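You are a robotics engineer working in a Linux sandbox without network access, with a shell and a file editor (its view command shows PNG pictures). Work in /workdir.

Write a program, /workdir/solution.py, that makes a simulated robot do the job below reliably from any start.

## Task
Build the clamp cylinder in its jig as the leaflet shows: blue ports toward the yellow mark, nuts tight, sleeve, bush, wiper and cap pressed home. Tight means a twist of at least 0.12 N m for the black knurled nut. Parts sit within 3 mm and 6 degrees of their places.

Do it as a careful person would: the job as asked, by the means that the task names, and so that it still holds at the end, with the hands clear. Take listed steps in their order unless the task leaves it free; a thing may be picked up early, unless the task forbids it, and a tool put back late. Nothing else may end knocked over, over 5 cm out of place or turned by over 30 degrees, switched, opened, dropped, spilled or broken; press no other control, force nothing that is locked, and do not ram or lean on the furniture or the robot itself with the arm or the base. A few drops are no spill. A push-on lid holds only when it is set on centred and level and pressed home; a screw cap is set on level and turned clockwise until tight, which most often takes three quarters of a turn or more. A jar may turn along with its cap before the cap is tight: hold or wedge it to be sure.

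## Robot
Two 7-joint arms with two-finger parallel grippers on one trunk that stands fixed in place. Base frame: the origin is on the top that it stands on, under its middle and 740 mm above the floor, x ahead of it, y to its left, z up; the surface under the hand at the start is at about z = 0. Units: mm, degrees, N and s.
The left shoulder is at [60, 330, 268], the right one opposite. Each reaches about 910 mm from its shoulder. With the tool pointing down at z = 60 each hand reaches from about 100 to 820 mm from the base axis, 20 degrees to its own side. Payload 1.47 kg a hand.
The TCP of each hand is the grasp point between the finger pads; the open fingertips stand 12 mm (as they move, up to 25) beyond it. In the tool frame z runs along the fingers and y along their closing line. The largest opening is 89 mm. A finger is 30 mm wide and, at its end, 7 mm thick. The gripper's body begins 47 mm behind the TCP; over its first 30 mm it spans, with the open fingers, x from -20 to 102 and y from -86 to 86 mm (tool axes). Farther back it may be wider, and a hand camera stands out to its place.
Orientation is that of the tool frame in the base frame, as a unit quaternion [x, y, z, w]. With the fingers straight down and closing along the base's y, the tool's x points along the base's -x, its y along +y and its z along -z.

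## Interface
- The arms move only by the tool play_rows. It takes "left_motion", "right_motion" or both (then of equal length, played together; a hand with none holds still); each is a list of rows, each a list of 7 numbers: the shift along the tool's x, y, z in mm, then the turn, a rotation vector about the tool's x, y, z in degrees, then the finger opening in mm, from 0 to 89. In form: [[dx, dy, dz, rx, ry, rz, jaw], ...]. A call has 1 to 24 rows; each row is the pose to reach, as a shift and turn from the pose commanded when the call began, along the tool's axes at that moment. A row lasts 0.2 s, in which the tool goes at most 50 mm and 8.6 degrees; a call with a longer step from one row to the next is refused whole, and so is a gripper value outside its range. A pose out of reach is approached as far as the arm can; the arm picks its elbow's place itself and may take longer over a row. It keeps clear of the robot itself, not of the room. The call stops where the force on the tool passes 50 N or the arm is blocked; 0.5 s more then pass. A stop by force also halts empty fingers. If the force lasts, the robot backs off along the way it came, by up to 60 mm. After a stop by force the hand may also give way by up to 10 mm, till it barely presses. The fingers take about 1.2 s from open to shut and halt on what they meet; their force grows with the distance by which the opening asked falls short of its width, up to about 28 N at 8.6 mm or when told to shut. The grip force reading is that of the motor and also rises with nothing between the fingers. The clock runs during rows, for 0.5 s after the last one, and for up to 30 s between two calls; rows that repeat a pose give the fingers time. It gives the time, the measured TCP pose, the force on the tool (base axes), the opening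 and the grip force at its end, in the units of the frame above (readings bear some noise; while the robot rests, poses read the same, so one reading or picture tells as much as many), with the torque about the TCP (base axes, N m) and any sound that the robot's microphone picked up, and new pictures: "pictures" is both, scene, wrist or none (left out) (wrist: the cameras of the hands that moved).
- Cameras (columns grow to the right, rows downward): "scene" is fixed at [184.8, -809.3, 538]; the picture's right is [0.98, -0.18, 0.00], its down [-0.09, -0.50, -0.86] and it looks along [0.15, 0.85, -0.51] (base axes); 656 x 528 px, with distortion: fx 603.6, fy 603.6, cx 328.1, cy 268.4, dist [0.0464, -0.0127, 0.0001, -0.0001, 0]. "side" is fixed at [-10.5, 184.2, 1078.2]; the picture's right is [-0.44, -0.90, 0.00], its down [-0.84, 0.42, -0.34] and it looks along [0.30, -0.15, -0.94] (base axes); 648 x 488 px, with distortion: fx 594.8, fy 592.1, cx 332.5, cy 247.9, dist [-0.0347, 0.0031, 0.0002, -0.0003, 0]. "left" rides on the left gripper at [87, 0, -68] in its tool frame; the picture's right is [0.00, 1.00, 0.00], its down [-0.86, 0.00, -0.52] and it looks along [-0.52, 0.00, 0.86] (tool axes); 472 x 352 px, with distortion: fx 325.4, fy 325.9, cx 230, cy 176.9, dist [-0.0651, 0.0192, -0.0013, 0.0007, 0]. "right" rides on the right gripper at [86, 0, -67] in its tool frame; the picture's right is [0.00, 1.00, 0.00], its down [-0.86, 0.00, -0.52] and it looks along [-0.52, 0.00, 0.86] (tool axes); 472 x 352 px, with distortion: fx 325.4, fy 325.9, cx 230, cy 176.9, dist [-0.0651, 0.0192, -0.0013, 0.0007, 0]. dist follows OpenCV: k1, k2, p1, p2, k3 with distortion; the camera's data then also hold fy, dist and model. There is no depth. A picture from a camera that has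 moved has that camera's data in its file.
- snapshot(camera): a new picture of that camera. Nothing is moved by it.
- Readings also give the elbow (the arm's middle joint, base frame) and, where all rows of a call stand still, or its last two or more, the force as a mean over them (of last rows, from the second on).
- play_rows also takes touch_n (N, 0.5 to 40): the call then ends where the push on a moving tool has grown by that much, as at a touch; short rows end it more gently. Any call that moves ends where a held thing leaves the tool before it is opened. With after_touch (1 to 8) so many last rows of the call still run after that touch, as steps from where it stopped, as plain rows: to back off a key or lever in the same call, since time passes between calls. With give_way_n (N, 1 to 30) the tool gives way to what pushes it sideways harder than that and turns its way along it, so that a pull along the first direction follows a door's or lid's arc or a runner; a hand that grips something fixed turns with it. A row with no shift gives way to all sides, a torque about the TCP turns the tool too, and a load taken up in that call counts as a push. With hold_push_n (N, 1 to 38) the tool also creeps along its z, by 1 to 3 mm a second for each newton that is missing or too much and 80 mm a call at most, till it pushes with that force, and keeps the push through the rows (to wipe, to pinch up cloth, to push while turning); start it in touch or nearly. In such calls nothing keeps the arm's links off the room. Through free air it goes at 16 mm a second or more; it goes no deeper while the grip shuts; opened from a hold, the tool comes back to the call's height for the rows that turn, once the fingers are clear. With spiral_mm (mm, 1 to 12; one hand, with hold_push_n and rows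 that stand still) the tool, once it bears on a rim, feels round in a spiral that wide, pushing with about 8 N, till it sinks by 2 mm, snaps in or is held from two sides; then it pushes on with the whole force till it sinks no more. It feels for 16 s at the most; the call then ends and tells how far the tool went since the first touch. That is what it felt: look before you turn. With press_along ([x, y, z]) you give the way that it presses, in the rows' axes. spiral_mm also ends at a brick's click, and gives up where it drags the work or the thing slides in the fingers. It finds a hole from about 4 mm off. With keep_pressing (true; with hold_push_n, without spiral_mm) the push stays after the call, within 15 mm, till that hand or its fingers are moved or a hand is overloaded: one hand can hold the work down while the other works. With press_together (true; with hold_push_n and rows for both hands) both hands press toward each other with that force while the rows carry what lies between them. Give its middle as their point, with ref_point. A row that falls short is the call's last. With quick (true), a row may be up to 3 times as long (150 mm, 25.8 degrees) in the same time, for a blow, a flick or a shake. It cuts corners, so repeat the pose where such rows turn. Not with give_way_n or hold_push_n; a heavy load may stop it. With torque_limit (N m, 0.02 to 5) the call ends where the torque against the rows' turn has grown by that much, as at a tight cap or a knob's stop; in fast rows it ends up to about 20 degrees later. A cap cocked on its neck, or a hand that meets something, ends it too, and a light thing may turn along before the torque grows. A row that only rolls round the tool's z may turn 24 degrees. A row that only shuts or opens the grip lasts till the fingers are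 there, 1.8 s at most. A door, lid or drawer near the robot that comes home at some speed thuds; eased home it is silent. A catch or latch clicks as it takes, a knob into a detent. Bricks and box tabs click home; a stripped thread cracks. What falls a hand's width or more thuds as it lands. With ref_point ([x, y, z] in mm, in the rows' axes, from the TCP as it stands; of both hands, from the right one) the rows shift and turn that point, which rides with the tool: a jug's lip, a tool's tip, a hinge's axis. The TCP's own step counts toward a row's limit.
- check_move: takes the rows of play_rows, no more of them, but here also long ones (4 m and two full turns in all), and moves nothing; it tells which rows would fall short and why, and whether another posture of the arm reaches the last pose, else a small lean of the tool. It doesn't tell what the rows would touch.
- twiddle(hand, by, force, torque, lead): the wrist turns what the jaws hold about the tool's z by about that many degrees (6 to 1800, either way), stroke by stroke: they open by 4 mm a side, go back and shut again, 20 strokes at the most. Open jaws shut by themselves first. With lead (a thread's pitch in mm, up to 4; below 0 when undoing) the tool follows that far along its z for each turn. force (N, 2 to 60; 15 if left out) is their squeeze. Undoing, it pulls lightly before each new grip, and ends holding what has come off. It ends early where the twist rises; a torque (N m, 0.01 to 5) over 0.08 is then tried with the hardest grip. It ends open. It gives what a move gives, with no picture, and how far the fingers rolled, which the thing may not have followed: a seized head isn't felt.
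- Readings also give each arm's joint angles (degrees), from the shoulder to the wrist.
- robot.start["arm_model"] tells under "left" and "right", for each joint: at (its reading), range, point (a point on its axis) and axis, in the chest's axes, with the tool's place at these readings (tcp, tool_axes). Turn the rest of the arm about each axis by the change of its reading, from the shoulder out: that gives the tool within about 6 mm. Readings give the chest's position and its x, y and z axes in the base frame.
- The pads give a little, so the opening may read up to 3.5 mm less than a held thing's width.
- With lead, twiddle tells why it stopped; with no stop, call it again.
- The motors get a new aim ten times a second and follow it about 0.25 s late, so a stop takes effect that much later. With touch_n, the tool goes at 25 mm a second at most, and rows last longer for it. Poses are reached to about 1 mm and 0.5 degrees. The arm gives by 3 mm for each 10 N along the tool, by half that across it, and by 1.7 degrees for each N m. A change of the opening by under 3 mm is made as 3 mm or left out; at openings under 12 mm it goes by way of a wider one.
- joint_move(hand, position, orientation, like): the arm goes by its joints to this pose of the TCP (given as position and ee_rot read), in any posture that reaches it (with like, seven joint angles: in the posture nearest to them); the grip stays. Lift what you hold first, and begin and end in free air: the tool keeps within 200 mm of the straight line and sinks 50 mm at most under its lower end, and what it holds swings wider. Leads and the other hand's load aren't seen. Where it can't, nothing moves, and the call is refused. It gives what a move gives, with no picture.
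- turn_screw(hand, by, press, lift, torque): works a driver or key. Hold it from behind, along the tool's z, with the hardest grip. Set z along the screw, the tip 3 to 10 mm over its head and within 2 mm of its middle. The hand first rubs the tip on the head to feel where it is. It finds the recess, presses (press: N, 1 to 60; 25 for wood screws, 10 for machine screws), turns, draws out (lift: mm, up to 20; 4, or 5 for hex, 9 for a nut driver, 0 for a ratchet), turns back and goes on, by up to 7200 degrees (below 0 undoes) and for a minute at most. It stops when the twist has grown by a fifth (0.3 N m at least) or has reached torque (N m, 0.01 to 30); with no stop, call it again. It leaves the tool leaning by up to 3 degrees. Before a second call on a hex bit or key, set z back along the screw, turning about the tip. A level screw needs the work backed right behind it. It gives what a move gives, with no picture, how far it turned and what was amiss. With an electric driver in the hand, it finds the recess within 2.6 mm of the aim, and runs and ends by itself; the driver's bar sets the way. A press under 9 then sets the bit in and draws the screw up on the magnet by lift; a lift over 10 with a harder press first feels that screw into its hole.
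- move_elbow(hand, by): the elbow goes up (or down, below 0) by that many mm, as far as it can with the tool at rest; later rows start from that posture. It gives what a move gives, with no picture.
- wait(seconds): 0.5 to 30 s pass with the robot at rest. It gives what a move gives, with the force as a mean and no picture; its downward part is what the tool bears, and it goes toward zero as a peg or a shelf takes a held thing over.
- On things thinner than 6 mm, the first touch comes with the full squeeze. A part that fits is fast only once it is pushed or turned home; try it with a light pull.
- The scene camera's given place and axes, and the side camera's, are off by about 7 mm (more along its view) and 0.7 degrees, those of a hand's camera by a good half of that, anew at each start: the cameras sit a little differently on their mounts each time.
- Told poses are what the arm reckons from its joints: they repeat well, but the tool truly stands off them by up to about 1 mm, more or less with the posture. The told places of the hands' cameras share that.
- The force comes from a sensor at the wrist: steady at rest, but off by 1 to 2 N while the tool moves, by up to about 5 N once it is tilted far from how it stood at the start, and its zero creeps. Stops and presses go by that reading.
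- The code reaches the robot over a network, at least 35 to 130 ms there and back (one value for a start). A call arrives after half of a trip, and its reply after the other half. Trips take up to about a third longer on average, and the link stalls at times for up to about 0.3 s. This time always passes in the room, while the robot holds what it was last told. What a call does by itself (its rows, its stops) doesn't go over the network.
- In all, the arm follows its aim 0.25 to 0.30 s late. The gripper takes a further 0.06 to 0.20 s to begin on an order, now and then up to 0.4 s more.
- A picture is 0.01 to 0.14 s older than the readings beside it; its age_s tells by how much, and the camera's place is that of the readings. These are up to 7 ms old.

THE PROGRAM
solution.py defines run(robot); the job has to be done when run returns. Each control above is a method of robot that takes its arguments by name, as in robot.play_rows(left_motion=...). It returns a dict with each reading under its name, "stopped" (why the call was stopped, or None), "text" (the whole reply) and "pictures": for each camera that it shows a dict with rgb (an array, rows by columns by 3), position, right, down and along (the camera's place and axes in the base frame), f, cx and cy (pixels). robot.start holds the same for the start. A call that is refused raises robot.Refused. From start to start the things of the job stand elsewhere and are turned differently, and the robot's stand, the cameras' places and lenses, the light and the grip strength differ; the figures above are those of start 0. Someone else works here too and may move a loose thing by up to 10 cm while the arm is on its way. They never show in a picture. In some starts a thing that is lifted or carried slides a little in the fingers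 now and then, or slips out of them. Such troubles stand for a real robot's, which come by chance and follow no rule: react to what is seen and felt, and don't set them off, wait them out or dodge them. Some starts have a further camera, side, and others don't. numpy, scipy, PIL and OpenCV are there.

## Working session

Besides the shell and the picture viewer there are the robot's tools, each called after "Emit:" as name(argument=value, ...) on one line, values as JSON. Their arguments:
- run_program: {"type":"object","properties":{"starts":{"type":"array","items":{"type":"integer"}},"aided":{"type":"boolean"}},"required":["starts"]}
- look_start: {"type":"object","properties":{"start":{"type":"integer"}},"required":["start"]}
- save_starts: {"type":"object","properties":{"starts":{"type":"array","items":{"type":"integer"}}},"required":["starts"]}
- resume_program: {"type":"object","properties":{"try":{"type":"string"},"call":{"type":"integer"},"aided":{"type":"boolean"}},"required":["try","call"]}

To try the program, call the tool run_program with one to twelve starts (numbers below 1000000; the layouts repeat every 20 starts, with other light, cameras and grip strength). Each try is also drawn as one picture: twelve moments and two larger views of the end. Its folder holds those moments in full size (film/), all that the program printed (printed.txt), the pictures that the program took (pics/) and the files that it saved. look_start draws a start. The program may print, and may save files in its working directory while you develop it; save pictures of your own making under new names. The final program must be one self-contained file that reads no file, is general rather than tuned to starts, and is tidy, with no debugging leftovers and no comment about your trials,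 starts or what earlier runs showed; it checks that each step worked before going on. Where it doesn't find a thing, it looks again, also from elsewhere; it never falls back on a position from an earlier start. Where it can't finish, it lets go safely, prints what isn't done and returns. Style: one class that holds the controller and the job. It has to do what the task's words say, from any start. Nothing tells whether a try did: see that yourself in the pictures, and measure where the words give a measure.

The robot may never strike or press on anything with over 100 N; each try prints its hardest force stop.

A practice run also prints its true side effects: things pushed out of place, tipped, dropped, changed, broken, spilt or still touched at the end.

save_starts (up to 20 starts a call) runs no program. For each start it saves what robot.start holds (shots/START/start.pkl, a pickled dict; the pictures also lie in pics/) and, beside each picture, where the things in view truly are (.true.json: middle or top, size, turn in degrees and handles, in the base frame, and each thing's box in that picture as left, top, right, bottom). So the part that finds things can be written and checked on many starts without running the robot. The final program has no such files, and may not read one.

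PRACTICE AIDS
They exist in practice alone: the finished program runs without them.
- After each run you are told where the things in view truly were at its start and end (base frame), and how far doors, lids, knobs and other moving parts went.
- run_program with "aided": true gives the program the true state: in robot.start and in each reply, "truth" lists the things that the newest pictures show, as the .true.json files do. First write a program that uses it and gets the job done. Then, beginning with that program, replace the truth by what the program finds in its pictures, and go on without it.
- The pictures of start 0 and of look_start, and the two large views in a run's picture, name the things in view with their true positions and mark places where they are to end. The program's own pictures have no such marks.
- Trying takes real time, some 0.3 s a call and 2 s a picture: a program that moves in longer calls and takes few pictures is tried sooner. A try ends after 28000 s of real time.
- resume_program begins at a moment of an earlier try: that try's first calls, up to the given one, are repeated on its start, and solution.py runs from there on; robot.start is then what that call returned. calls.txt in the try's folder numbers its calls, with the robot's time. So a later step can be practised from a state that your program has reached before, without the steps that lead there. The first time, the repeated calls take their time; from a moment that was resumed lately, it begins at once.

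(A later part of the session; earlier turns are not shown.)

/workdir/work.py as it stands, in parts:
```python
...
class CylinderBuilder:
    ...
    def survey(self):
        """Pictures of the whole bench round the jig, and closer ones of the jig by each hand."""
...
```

Emit:
run_program(starts=[20,21,22,23,24,25,26,27,28,29], aided=true)

```text
start 20: the program ran to its end; ended at 69 s after 68 calls; force stops 0; side effects: none; picture: runs/038_start20/film.png
truly, at the start (base frame, mm): end cover middle [300.0, 251.0, 59.0], turned 146.0 degrees; piston rod middle [589.0, 384.0, 13.0], turned 77.0 degrees; black gasket middle [374.0, 456.0, 28.0], turned -101.0 degrees; black gasket middle [358.0, 374.0, 28.0], turned -101.0 degrees; blue piston seal middle [286.0, 474.0, 29.0], turned -101.0 degrees; white guide ring middle [270.0, 391.0, 29.0], turned -101.0 degrees; dark piston plate middle [463.0, 439.0, 29.0], turned -101.0 degrees; cylinder barrel middle [482.0, 125.0, 28.0], turned -18.0 degrees; rod cover middle [453.0, -164.0, 14.0], turned -77.0 degrees; brass cushion sleeve middle [270.0, -333.0, 7.0], turned -102.0 degrees; bronze rod bush middle [318.0, -61.0, 12.0], turned 70.0 degrees; green wiper ring middle [320.0, -240.0, 30.0], turned -90.0 degrees; red thread cap middle [195.0, -151.0, 9.0], turned 123.0 degrees; black knurled nut middle [408.0, -292.0, 8.0], turned -137.0 degrees; black knurled nut middle [506.0, -287.0, 8.0], turned -173.0 degrees; black knurled nut middle [220.0, -350.0, 8.0], turned 81.0 degrees
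truly, at the end (base frame, mm): end cover middle [300.0, 251.0, 59.0], turned 146.0 degrees; black gasket middle [374.0, 456.0, 28.0], turned -101.0 degrees; black gasket middle [358.0, 374.0, 28.0], turned -101.0 degrees; blue piston seal middle [286.0, 474.0, 29.0], turned -101.0 degrees; white guide ring middle [270.0, 391.0, 29.0], turned -101.0 degrees; dark piston plate middle [463.0, 439.0, 29.0], turned -101.0 degrees; cylinder barrel middle [482.0, 125.0, 28.0], turned -18.0 degrees; rod cover middle [453.0, -164.0, 14.0], turned -77.0 degrees; brass cushion sleeve middle [270.0, -333.0, 7.0], turned -102.0 degrees; bronze rod bush middle [318.0, -61.0, 12.0], turned 70.0 degrees; green wiper ring middle [320.0, -240.0, 30.0], turned -90.0 degrees; red thread cap middle [195.0, -151.0, 9.0], turned 123.0 degrees; black knurled nut middle [408.0, -292.0, 8.0], turned -137.0 degrees; black knurled nut middle [506.0, -287.0, 8.0], turned -173.0 degrees; black knurled nut middle [220.0, -350.0, 8.0], turned 81.0 degrees; black knurled nut middle [198.0, -315.0, 7.0], turned 125.0 degrees
15 16 namespace(middle=array([349.9,  49.6,   0. ]), yaw=np.float64(-0.013240515141059495)) 4

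start 21: the program ran to its end; ended at 74 s after 64 calls; force stops 0; side effects: none; picture: runs/038_start21/film.png
truly, at the start (base frame, mm): end cover middle [521.0, 584.0, 59.0], turned 168.0 degrees; piston rod middle [271.0, 593.0, 64.0], turned -178.0 degrees; black gasket middle [354.0, 465.0, 28.0], turned -98.0 degrees; black gasket middle [341.0, 382.0, 28.0], turned -98.0 degrees; blue piston seal middle [265.0, 478.0, 29.0], turned -98.0 degrees; white guide ring middle [252.0, 395.0, 29.0], turned -98.0 degrees; dark piston plate middle [443.0, 452.0, 29.0], turned -98.0 degrees; cylinder barrel middle [462.0, 28.0, 28.0], turned -179.0 degrees; rod cover middle [165.0, 241.0, 14.0], turned -71.0 degrees; brass cushion sleeve middle [199.0, 32.0, 7.0], turned 118.0 degrees; bronze rod bush middle [315.0, -200.0, 12.0], turned -9.0 degrees; green wiper ring middle [362.0, -76.0, 30.0], turned -88.0 degrees; red thread cap middle [405.0, 84.0, 9.0], turned 41.0 degrees; black knurled nut middle [251.0, 226.0, 8.0], turned -59.0 degrees; black knurled nut middle [281.0, 49.0, 26.0], turned 28.0 degrees; black knurled nut middle [232.0, -79.0, 7.0], turned 101.0 degrees
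truly, at the end (base frame, mm): end cover middle [521.0, 584.0, 59.0], turned 168.0 degrees; piston rod middle [271.0, 593.0, 64.0], turned -178.0 degrees; black gasket middle [354.0, 465.0, 28.0], turned -98.0 degrees; black gasket middle [341.0, 382.0, 28.0], turned -98.0 degrees; blue piston seal middle [265.0, 478.0, 29.0], turned -98.0 degrees; white guide ring middle [252.0, 395.0, 29.0], turned -98.0 degrees; dark piston plate middle [443.0, 452.0, 29.0], turned -98.0 degrees; cylinder barrel middle [462.0, 28.0, 28.0], turned -179.0 degrees; rod cover middle [165.0, 241.0, 14.0], turned -71.0 degrees; brass cushion sleeve middle [199.0, 32.0, 7.0], turned 118.0 degrees; bronze rod bush middle [315.0, -200.0, 12.0], turned -9.0 degrees; green wiper ring middle [362.0, -76.0, 30.0], turned -88.0 degrees; red thread cap middle [405.0, 84.0, 9.0], turned 41.0 degrees; black knurled nut middle [251.0, 226.0, 8.0], turned -59.0 degrees; black knurled nut middle [281.0, 49.0, 26.0], turned 28.0 degrees; black knurled nut middle [232.0, -79.0, 7.0], turned 101.0 degrees
15 16 namespace(middle=array([350.4, 199.9,   0. ]), yaw=np.float64(0.0022426901793732084)) 4

start 22: the program ran to its end; ended at 73 s after 67 calls; force stops 0; side effects: none; picture: runs/038_start22/film.png
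truly, at the start (base frame, mm): end cover middle [244.0, -1.0, 59.0], turned 107.0 degrees; piston rod middle [620.0, 104.0, 13.0], turned 72.0 degrees; black gasket middle [417.0, 242.0, 28.0], turned -95.0 degrees; black gasket middle [410.0, 159.0, 28.0], turned -95.0 degrees; blue piston seal middle [327.0, 250.0, 29.0], turned -95.0 degrees; white guide ring middle [320.0, 167.0, 29.0], turned -95.0 degrees; dark piston plate middle [507.0, 234.0, 29.0], turned -95.0 degrees; cylinder barrel middle [371.0, -211.0, 28.0], turned 54.0 degrees; rod cover middle [512.0, -530.0, 14.0], turned -112.0 degrees; brass cushion sleeve middle [218.0, -254.0, 7.0], turned 168.0 degrees; bronze rod bush middle [196.0, -347.0, 12.0], turned 170.0 degrees; green wiper ring middle [370.0, -390.0, 30.0], turned -90.0 degrees; red thread cap middle [393.0, -109.0, 19.0], turned 90.0 degrees; black knurled nut middle [250.0, -317.0, 7.0], turned 144.0 degrees; black knurled nut middle [298.0, -192.0, 8.0], turned 34.0 degrees; black knurled nut middle [259.0, -152.0, 8.0], turned -161.0 degrees
truly, at the end (base frame, mm): end cover middle [244.0, -1.0, 59.0], turned 107.0 degrees; piston rod middle [620.0, 104.0, 13.0], turned 72.0 degrees; black gasket middle [417.0, 242.0, 28.0], turned -95.0 degrees; black gasket middle [410.0, 159.0, 28.0], turned -95.0 degrees; blue piston seal middle [327.0, 250.0, 29.0], turned -95.0 degrees; white guide ring middle [320.0, 167.0, 29.0], turned -95.0 degrees; dark piston plate middle [507.0, 234.0, 29.0], turned -95.0 degrees; cylinder barrel middle [371.0, -211.0, 28.0], turned 54.0 degrees; rod cover middle [512.0, -530.0, 14.0], turned -112.0 degrees; brass cushion sleeve middle [218.0, -254.0, 7.0], turned 168.0 degrees; bronze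 rod bush middle [196.0, -347.0, 12.0], turned 170.0 degrees; green wiper ring middle [370.0, -390.0, 30.0], turned -90.0 degrees; red thread cap middle [393.0, -109.0, 19.0], turned 90.0 degrees; black knurled nut middle [250.0, -317.0, 7.0], turned 144.0 degrees; black knurled nut middle [298.0, -192.0, 8.0], turned 34.0 degrees; black knurled nut middle [259.0, -152.0, 8.0], turned -161.0 degrees
15 16 namespace(middle=array([ 400.4, -100.6,    0. ]), yaw=np.float64(0.026362059918398788)) 4

start 23: the program ran to its end; ended at 65 s after 85 calls; force stops 0; side effects: none; picture: runs/038_start23/film.png
truly, at the start (base frame, mm): end cover middle [265.0, 307.0, 59.0], turned 163.0 degrees; piston rod middle [106.0, 130.0, 64.0], turned 35.0 degrees; black gasket middle [270.0, 549.0, 28.0], turned -103.0 degrees; black gasket middle [250.0, 467.0, 28.0], turned -103.0 degrees; blue piston seal middle [182.0, 570.0, 29.0], turned -103.0 degrees; white guide ring middle [163.0, 488.0, 29.0], turned -103.0 degrees; dark piston plate middle [357.0, 528.0, 29.0], turned -103.0 degrees; cylinder barrel middle [362.0, 105.0, 28.0], turned -149.0 degrees; rod cover middle [369.0, 1.0, 14.0], turned -55.0 degrees; brass cushion sleeve middle [178.0, 42.0, 7.0], turned 173.0 degrees; bronze rod bush middle [7.0, -221.0, 12.0], turned -45.0 degrees; green wiper ring middle [216.0, -138.0, 30.0], turned -89.0 degrees; red thread cap middle [87.0, -236.0, 9.0], turned -99.0 degrees; black knurled nut middle [374.0, 191.0, 8.0], turned -97.0 degrees; black knurled nut middle [411.0, -108.0, 8.0], turned -85.0 degrees; black knurled nut middle [290.0, 36.0, 8.0], turned -3.0 degrees
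truly, at the end (base frame, mm): end cover middle [265.0, 307.0, 59.0], turned 163.0 degrees; piston rod middle [106.0, 130.0, 64.0], turned 35.0 degrees; black gasket middle [270.0, 549.0, 28.0], turned -103.0 degrees; black gasket middle [250.0, 467.0, 28.0], turned -103.0 degrees; blue piston seal middle [182.0, 570.0, 29.0], turned -103.0 degrees; white guide ring middle [163.0, 488.0, 29.0], turned -103.0 degrees; dark piston plate middle [357.0, 528.0, 29.0], turned -103.0 degrees; cylinder barrel middle [362.0, 105.0, 28.0], turned -149.0 degrees; rod cover middle [369.0, 1.0, 14.0], turned -55.0 degrees; brass cushion sleeve middle [178.0, 42.0, 7.0], turned 173.0 degrees; bronze rod bush middle [7.0, -221.0, 12.0], turned -45.0 degrees; green wiper ring middle [216.0, -138.0, 30.0], turned -89.0 degrees; red thread cap middle [87.0, -236.0, 9.0], turned -99.0 degrees; black knurled nut middle [374.0, 191.0, 8.0], turned -97.0 degrees; black knurled nut middle [411.0, -108.0, 8.0], turned -85.0 degrees; black knurled nut middle [290.0, 36.0, 8.0], turned -3.0 degrees
15 14 namespace(middle=array([250.1, 150.4,   0. ]), yaw=np.float64(0.00973105276401253)) 4

start 24: the program ran to its end; ended at 72 s after 74 calls; force stops 0; side effects: none; picture: runs/038_start24/film.png
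truly, at the start (base frame, mm): end cover middle [551.0, -102.0, 59.0], turned 100.0 degrees; piston rod middle [352.0, 404.0, 64.0], turned -87.0 degrees; black gasket middle [297.0, 263.0, 28.0], turned -111.0 degrees; black gasket middle [268.0, 185.0, 28.0], turned -111.0 degrees; blue piston seal middle [213.0, 295.0, 29.0], turned -111.0 degrees; white guide ring middle [184.0, 216.0, 29.0], turned -111.0 degrees; dark piston plate middle [382.0, 232.0, 29.0], turned -111.0 degrees; cylinder barrel middle [532.0, 13.0, 28.0], turned 85.0 degrees; rod cover middle [438.0, -333.0, 14.0], turned 111.0 degrees; brass cushion sleeve middle [298.0, -72.0, 7.0], turned -70.0 degrees; bronze rod bush middle [460.0, -217.0, 12.0], turned -97.0 degrees; green wiper ring middle [271.0, -268.0, 30.0], turned -74.0 degrees; red thread cap middle [304.0, -217.0, 9.0], turned 25.0 degrees; black knurled nut middle [132.0, -174.0, 10.0], turned -166.0 degrees; black knurled nut middle [473.0, 38.0, 7.0], turned 14.0 degrees; black knurled nut middle [261.0, -173.0, 26.0], turned 6.0 degrees
truly, at the end (base frame, mm): end cover middle [551.0, -102.0, 59.0], turned 100.0 degrees; piston rod middle [352.0, 404.0, 64.0], turned -87.0 degrees; black gasket middle [297.0, 263.0, 28.0], turned -111.0 degrees; black gasket middle [268.0, 185.0, 28.0], turned -111.0 degrees; blue piston seal middle [213.0, 295.0, 29.0], turned -111.0 degrees; white guide ring middle [184.0, 216.0, 29.0], turned -111.0 degrees; dark piston plate middle [382.0, 232.0, 29.0], turned -111.0 degrees; cylinder barrel middle [532.0, 13.0, 28.0], turned 85.0 degrees; rod cover middle [438.0, -333.0, 14.0], turned 111.0 degrees; brass cushion sleeve middle [298.0, -72.0, 7.0], turned -70.0 degrees; bronze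 rod bush middle [460.0, -217.0, 12.0], turned -97.0 degrees; green wiper ring middle [271.0, -268.0, 30.0], turned -74.0 degrees; red thread cap middle [304.0, -217.0, 9.0], turned 25.0 degrees; black knurled nut middle [132.0, -174.0, 10.0], turned -166.0 degrees; black knurled nut middle [473.0, 38.0, 7.0], turned 14.0 degrees; black knurled nut middle [261.0, -173.0, 26.0], turned 6.0 degrees
15 15 namespace(middle=array([399.7,  -1. ,   0. ]), yaw=np.float64(-0.04415276250388961)) 5

start 25: the program ran to its end; ended at 69 s after 65 calls; force stops 0; side effects: none; picture: runs/038_start25/film.png
truly, at the start (base frame, mm): end cover middle [526.0, 271.0, 59.0], turned -13.0 degrees; piston rod middle [359.0, 232.0, 64.0], turned -166.0 degrees; black gasket middle [302.0, 472.0, 28.0], turned -105.0 degrees; black gasket middle [279.0, 391.0, 28.0], turned -105.0 degrees; blue piston seal middle [215.0, 496.0, 29.0], turned -105.0 degrees; white guide ring middle [192.0, 415.0, 29.0], turned -105.0 degrees; dark piston plate middle [388.0, 448.0, 29.0], turned -105.0 degrees; cylinder barrel middle [546.0, 29.0, 28.0], turned 17.0 degrees; rod cover middle [545.0, 120.0, 14.0], turned 3.0 degrees; brass cushion sleeve middle [229.0, -185.0, 7.0], turned -179.0 degrees; bronze rod bush middle [434.0, 225.0, 12.0], turned 30.0 degrees; green wiper ring middle [412.0, -209.0, 30.0], turned -116.0 degrees; red thread cap middle [342.0, -331.0, 9.0], turned -52.0 degrees; black knurled nut middle [211.0, 90.0, 8.0], turned 91.0 degrees; black knurled nut middle [304.0, -190.0, 8.0], turned 128.0 degrees; black knurled nut middle [409.0, 107.0, 18.0], turned -37.0 degrees
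truly, at the end (base frame, mm): end cover middle [526.0, 271.0, 59.0], turned -13.0 degrees; piston rod middle [359.0, 232.0, 64.0], turned -166.0 degrees; black gasket middle [302.0, 472.0, 28.0], turned -105.0 degrees; black gasket middle [279.0, 391.0, 28.0], turned -105.0 degrees; blue piston seal middle [215.0, 496.0, 29.0], turned -105.0 degrees; white guide ring middle [192.0, 415.0, 29.0], turned -105.0 degrees; dark piston plate middle [388.0, 448.0, 29.0], turned -105.0 degrees; cylinder barrel middle [546.0, 29.0, 28.0], turned 17.0 degrees; rod cover middle [545.0, 120.0, 14.0], turned 3.0 degrees; brass cushion sleeve middle [229.0, -185.0, 7.0], turned -179.0 degrees; bronze rod bush middle [434.0, 225.0, 12.0], turned 30.0 degrees; green wiper ring middle [412.0, -209.0, 30.0], turned -116.0 degrees; red thread cap middle [342.0, -331.0, 9.0], turned -52.0 degrees; black knurled nut middle [211.0, 90.0, 8.0], turned 91.0 degrees; black knurled nut middle [304.0, -190.0, 8.0], turned 128.0 degrees; black knurled nut middle [409.0, 107.0, 18.0], turned -37.0 degrees
15 16 namespace(middle=array([400.1,  99.7,   0. ]), yaw=np.float64(0.015883516791186818)) 4

start 26: the program ran to its end; ended at 82 s after 65 calls; force stops 0; side effects: none; picture: runs/038_start26/film.png
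truly, at the start (base frame, mm): end cover middle [164.0, 218.0, 59.0], turned -68.0 degrees; piston rod middle [492.0, 441.0, 64.0], turned -39.0 degrees; black gasket middle [310.0, 648.0, 28.0], turned -77.0 degrees; black gasket middle [330.0, 566.0, 28.0], turned -77.0 degrees; blue piston seal middle [223.0, 627.0, 29.0], turned -77.0 degrees; white guide ring middle [242.0, 545.0, 29.0], turned -77.0 degrees; dark piston plate middle [398.0, 668.0, 29.0], turned -77.0 degrees; cylinder barrel middle [370.0, 145.0, 28.0], turned -52.0 degrees; rod cover middle [240.0, -170.0, 14.0], turned -18.0 degrees; brass cushion sleeve middle [520.0, 112.0, 7.0], turned -42.0 degrees; bronze rod bush middle [110.0, -84.0, 12.0], turned -2.0 degrees; green wiper ring middle [394.0, -55.0, 30.0], turned -92.0 degrees; red thread cap middle [495.0, -51.0, 9.0], turned 148.0 degrees; black knurled nut middle [320.0, -8.0, 26.0], turned 172.0 degrees; black knurled nut middle [528.0, 192.0, 8.0], turned -131.0 degrees; black knurled nut middle [213.0, 126.0, 8.0], turned -107.0 degrees
truly, at the end (base frame, mm): end cover middle [164.0, 218.0, 59.0], turned -68.0 degrees; piston rod middle [492.0, 441.0, 64.0], turned -39.0 degrees; black gasket middle [310.0, 648.0, 28.0], turned -77.0 degrees; black gasket middle [330.0, 566.0, 28.0], turned -77.0 degrees; blue piston seal middle [223.0, 627.0, 29.0], turned -77.0 degrees; white guide ring middle [242.0, 545.0, 29.0], turned -77.0 degrees; dark piston plate middle [398.0, 668.0, 29.0], turned -77.0 degrees; cylinder barrel middle [370.0, 145.0, 28.0], turned -52.0 degrees; rod cover middle [240.0, -170.0, 14.0], turned -18.0 degrees; brass cushion sleeve middle [520.0, 112.0, 7.0], turned -42.0 degrees; bronze rod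 bush middle [110.0, -84.0, 12.0], turned -2.0 degrees; green wiper ring middle [394.0, -55.0, 30.0], turned -92.0 degrees; red thread cap middle [495.0, -51.0, 9.0], turned 148.0 degrees; black knurled nut middle [320.0, -8.0, 26.0], turned 172.0 degrees; black knurled nut middle [528.0, 192.0, 8.0], turned -131.0 degrees; black knurled nut middle [213.0, 126.0, 8.0], turned -107.0 degrees
15 16 namespace(middle=array([349.8, 249.6,   0. ]), yaw=np.float64(0.0050617941641260935)) 5

start 27: the program ran to its end; ended at 71 s after 64 calls; force stops 0; side effects: none; picture: runs/038_start27/film.png
truly, at the start (base frame, mm): end cover middle [433.0, 387.0, 59.0], turned 167.0 degrees; piston rod middle [492.0, 255.0, 64.0], turned 81.0 degrees; black gasket middle [381.0, 577.0, 28.0], turned -85.0 degrees; black gasket middle [388.0, 493.0, 28.0], turned -85.0 degrees; blue piston seal middle [291.0, 570.0, 29.0], turned -85.0 degrees; white guide ring middle [298.0, 486.0, 29.0], turned -85.0 degrees; dark piston plate middle [471.0, 584.0, 29.0], turned -85.0 degrees; cylinder barrel middle [537.0, 158.0, 28.0], turned -106.0 degrees; rod cover middle [462.0, 1.0, 14.0], turned 128.0 degrees; brass cushion sleeve middle [345.0, 323.0, 7.0], turned 46.0 degrees; bronze rod bush middle [196.0, 265.0, 12.0], turned 120.0 degrees; green wiper ring middle [295.0, -105.0, 30.0], turned -92.0 degrees; red thread cap middle [555.0, 26.0, 9.0], turned 9.0 degrees; black knurled nut middle [449.0, 142.0, 18.0], turned -36.0 degrees; black knurled nut middle [208.0, 75.0, 8.0], turned -38.0 degrees; black knurled nut middle [256.0, 109.0, 8.0], turned 134.0 degrees
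truly, at the end (base frame, mm): end cover middle [433.0, 387.0, 59.0], turned 167.0 degrees; piston rod middle [492.0, 255.0, 64.0], turned 81.0 degrees; black gasket middle [381.0, 577.0, 28.0], turned -85.0 degrees; black gasket middle [388.0, 493.0, 28.0], turned -85.0 degrees; blue piston seal middle [291.0, 570.0, 29.0], turned -85.0 degrees; white guide ring middle [298.0, 486.0, 29.0], turned -85.0 degrees; dark piston plate middle [471.0, 584.0, 29.0], turned -85.0 degrees; cylinder barrel middle [537.0, 158.0, 28.0], turned -106.0 degrees; rod cover middle [462.0, 1.0, 14.0], turned 128.0 degrees; brass cushion sleeve middle [345.0, 323.0, 7.0], turned 46.0 degrees; bronze rod bush middle [196.0, 265.0, 12.0], turned 120.0 degrees; green wiper ring middle [295.0, -105.0, 30.0], turned -92.0 degrees; red thread cap middle [555.0, 26.0, 9.0], turned 9.0 degrees; black knurled nut middle [449.0, 142.0, 18.0], turned -36.0 degrees; black knurled nut middle [208.0, 75.0, 8.0], turned -38.0 degrees; black knurled nut middle [256.0, 109.0, 8.0], turned 134.0 degrees
15 16 namespace(middle=array([399.7, 199.9,   0. ]), yaw=np.float64(0.035957247220196595)) 5

start 28: the program ran to its end; ended at 73 s after 65 calls; force stops 0; side effects: none; picture: runs/038_start28/film.png
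truly, at the start (base frame, mm): end cover middle [471.0, 239.0, 59.0], turned 144.0 degrees; piston rod middle [220.0, 259.0, 64.0], turned 169.0 degrees; black gasket middle [249.0, 527.0, 28.0], turned -88.0 degrees; black gasket middle [252.0, 443.0, 28.0], turned -88.0 degrees; blue piston seal middle [159.0, 524.0, 29.0], turned -88.0 degrees; white guide ring middle [162.0, 440.0, 29.0], turned -88.0 degrees; dark piston plate middle [339.0, 530.0, 29.0], turned -88.0 degrees; cylinder barrel middle [202.0, 152.0, 28.0], turned -57.0 degrees; rod cover middle [478.0, -105.0, 14.0], turned 85.0 degrees; brass cushion sleeve middle [528.0, -174.0, 7.0], turned 50.0 degrees; bronze rod bush middle [435.0, 28.0, 12.0], turned 33.0 degrees; green wiper ring middle [280.0, -143.0, 30.0], turned -100.0 degrees; red thread cap middle [383.0, -72.0, 9.0], turned -172.0 degrees; black knurled nut middle [357.0, 152.0, 17.0], turned -165.0 degrees; black knurled nut middle [286.0, -29.0, 26.0], turned -80.0 degrees; black knurled nut middle [345.0, 45.0, 8.0], turned -33.0 degrees
truly, at the end (base frame, mm): end cover middle [471.0, 239.0, 59.0], turned 144.0 degrees; piston rod middle [220.0, 259.0, 64.0], turned 169.0 degrees; black gasket middle [249.0, 527.0, 28.0], turned -88.0 degrees; black gasket middle [252.0, 443.0, 28.0], turned -88.0 degrees; blue piston seal middle [159.0, 524.0, 29.0], turned -88.0 degrees; white guide ring middle [162.0, 440.0, 29.0], turned -88.0 degrees; dark piston plate middle [339.0, 530.0, 29.0], turned -88.0 degrees; cylinder barrel middle [202.0, 152.0, 28.0], turned -57.0 degrees; rod cover middle [478.0, -105.0, 14.0], turned 85.0 degrees; brass cushion sleeve middle [528.0, -174.0, 7.0], turned 50.0 degrees; bronze rod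 bush middle [435.0, 28.0, 12.0], turned 33.0 degrees; green wiper ring middle [280.0, -143.0, 30.0], turned -100.0 degrees; red thread cap middle [383.0, -72.0, 9.0], turned -172.0 degrees; black knurled nut middle [357.0, 152.0, 17.0], turned -165.0 degrees; black knurled nut middle [286.0, -29.0, 26.0], turned -80.0 degrees; black knurled nut middle [345.0, 45.0, 8.0], turned -33.0 degrees
15 16 namespace(middle=array([349.9, 149.9,   0. ]), yaw=np.float64(0.019666587172679238)) 5

start 29: the program ran to its end; ended at 72 s after 67 calls; force stops 0; side effects: none; picture: runs/038_start29/film.png
truly, at the start (base frame, mm): end cover middle [311.0, 322.0, 59.0], turned -113.0 degrees; piston rod middle [136.0, 540.0, 64.0], turned -166.0 degrees; black gasket middle [416.0, 531.0, 28.0], turned -102.0 degrees; black gasket middle [397.0, 449.0, 28.0], turned -102.0 degrees; blue piston seal middle [328.0, 550.0, 29.0], turned -102.0 degrees; white guide ring middle [310.0, 468.0, 29.0], turned -102.0 degrees; dark piston plate middle [503.0, 512.0, 29.0], turned -102.0 degrees; cylinder barrel middle [480.0, 236.0, 28.0], turned -56.0 degrees; rod cover middle [468.0, 24.0, 14.0], turned 5.0 degrees; brass cushion sleeve middle [290.0, 40.0, 10.0], turned 68.0 degrees; bronze rod bush middle [393.0, -203.0, 12.0], turned 15.0 degrees; green wiper ring middle [210.0, -46.0, 30.0], turned -112.0 degrees; red thread cap middle [523.0, -156.0, 9.0], turned -42.0 degrees; black knurled nut middle [484.0, 121.0, 8.0], turned -89.0 degrees; black knurled nut middle [343.0, 83.0, 18.0], turned -27.0 degrees; black knurled nut middle [170.0, 143.0, 8.0], turned 72.0 degrees
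truly, at the end (base frame, mm): end cover middle [311.0, 322.0, 59.0], turned -113.0 degrees; piston rod middle [136.0, 540.0, 64.0], turned -166.0 degrees; black gasket middle [416.0, 531.0, 28.0], turned -102.0 degrees; black gasket middle [397.0, 449.0, 28.0], turned -102.0 degrees; blue piston seal middle [328.0, 550.0, 29.0], turned -102.0 degrees; white guide ring middle [310.0, 468.0, 29.0], turned -102.0 degrees; dark piston plate middle [503.0, 512.0, 29.0], turned -102.0 degrees; cylinder barrel middle [480.0, 236.0, 28.0], turned -56.0 degrees; rod cover middle [468.0, 24.0, 14.0], turned 5.0 degrees; brass cushion sleeve middle [290.0, 40.0, 10.0], turned 68.0 degrees; bronze rod bush middle [393.0, -203.0, 12.0], turned 15.0 degrees; green wiper ring middle [210.0, -46.0, 30.0], turned -112.0 degrees; red thread cap middle [523.0, -156.0, 9.0], turned -42.0 degrees; black knurled nut middle [484.0, 121.0, 8.0], turned -89.0 degrees; black knurled nut middle [343.0, 83.0, 18.0], turned -27.0 degrees; black knurled nut middle [170.0, 143.0, 8.0], turned 72.0 degrees
15 16 namespace(middle=array([350.3, 149.8,   0. ]), yaw=np.float64(0.016553870136660147)) 4
```

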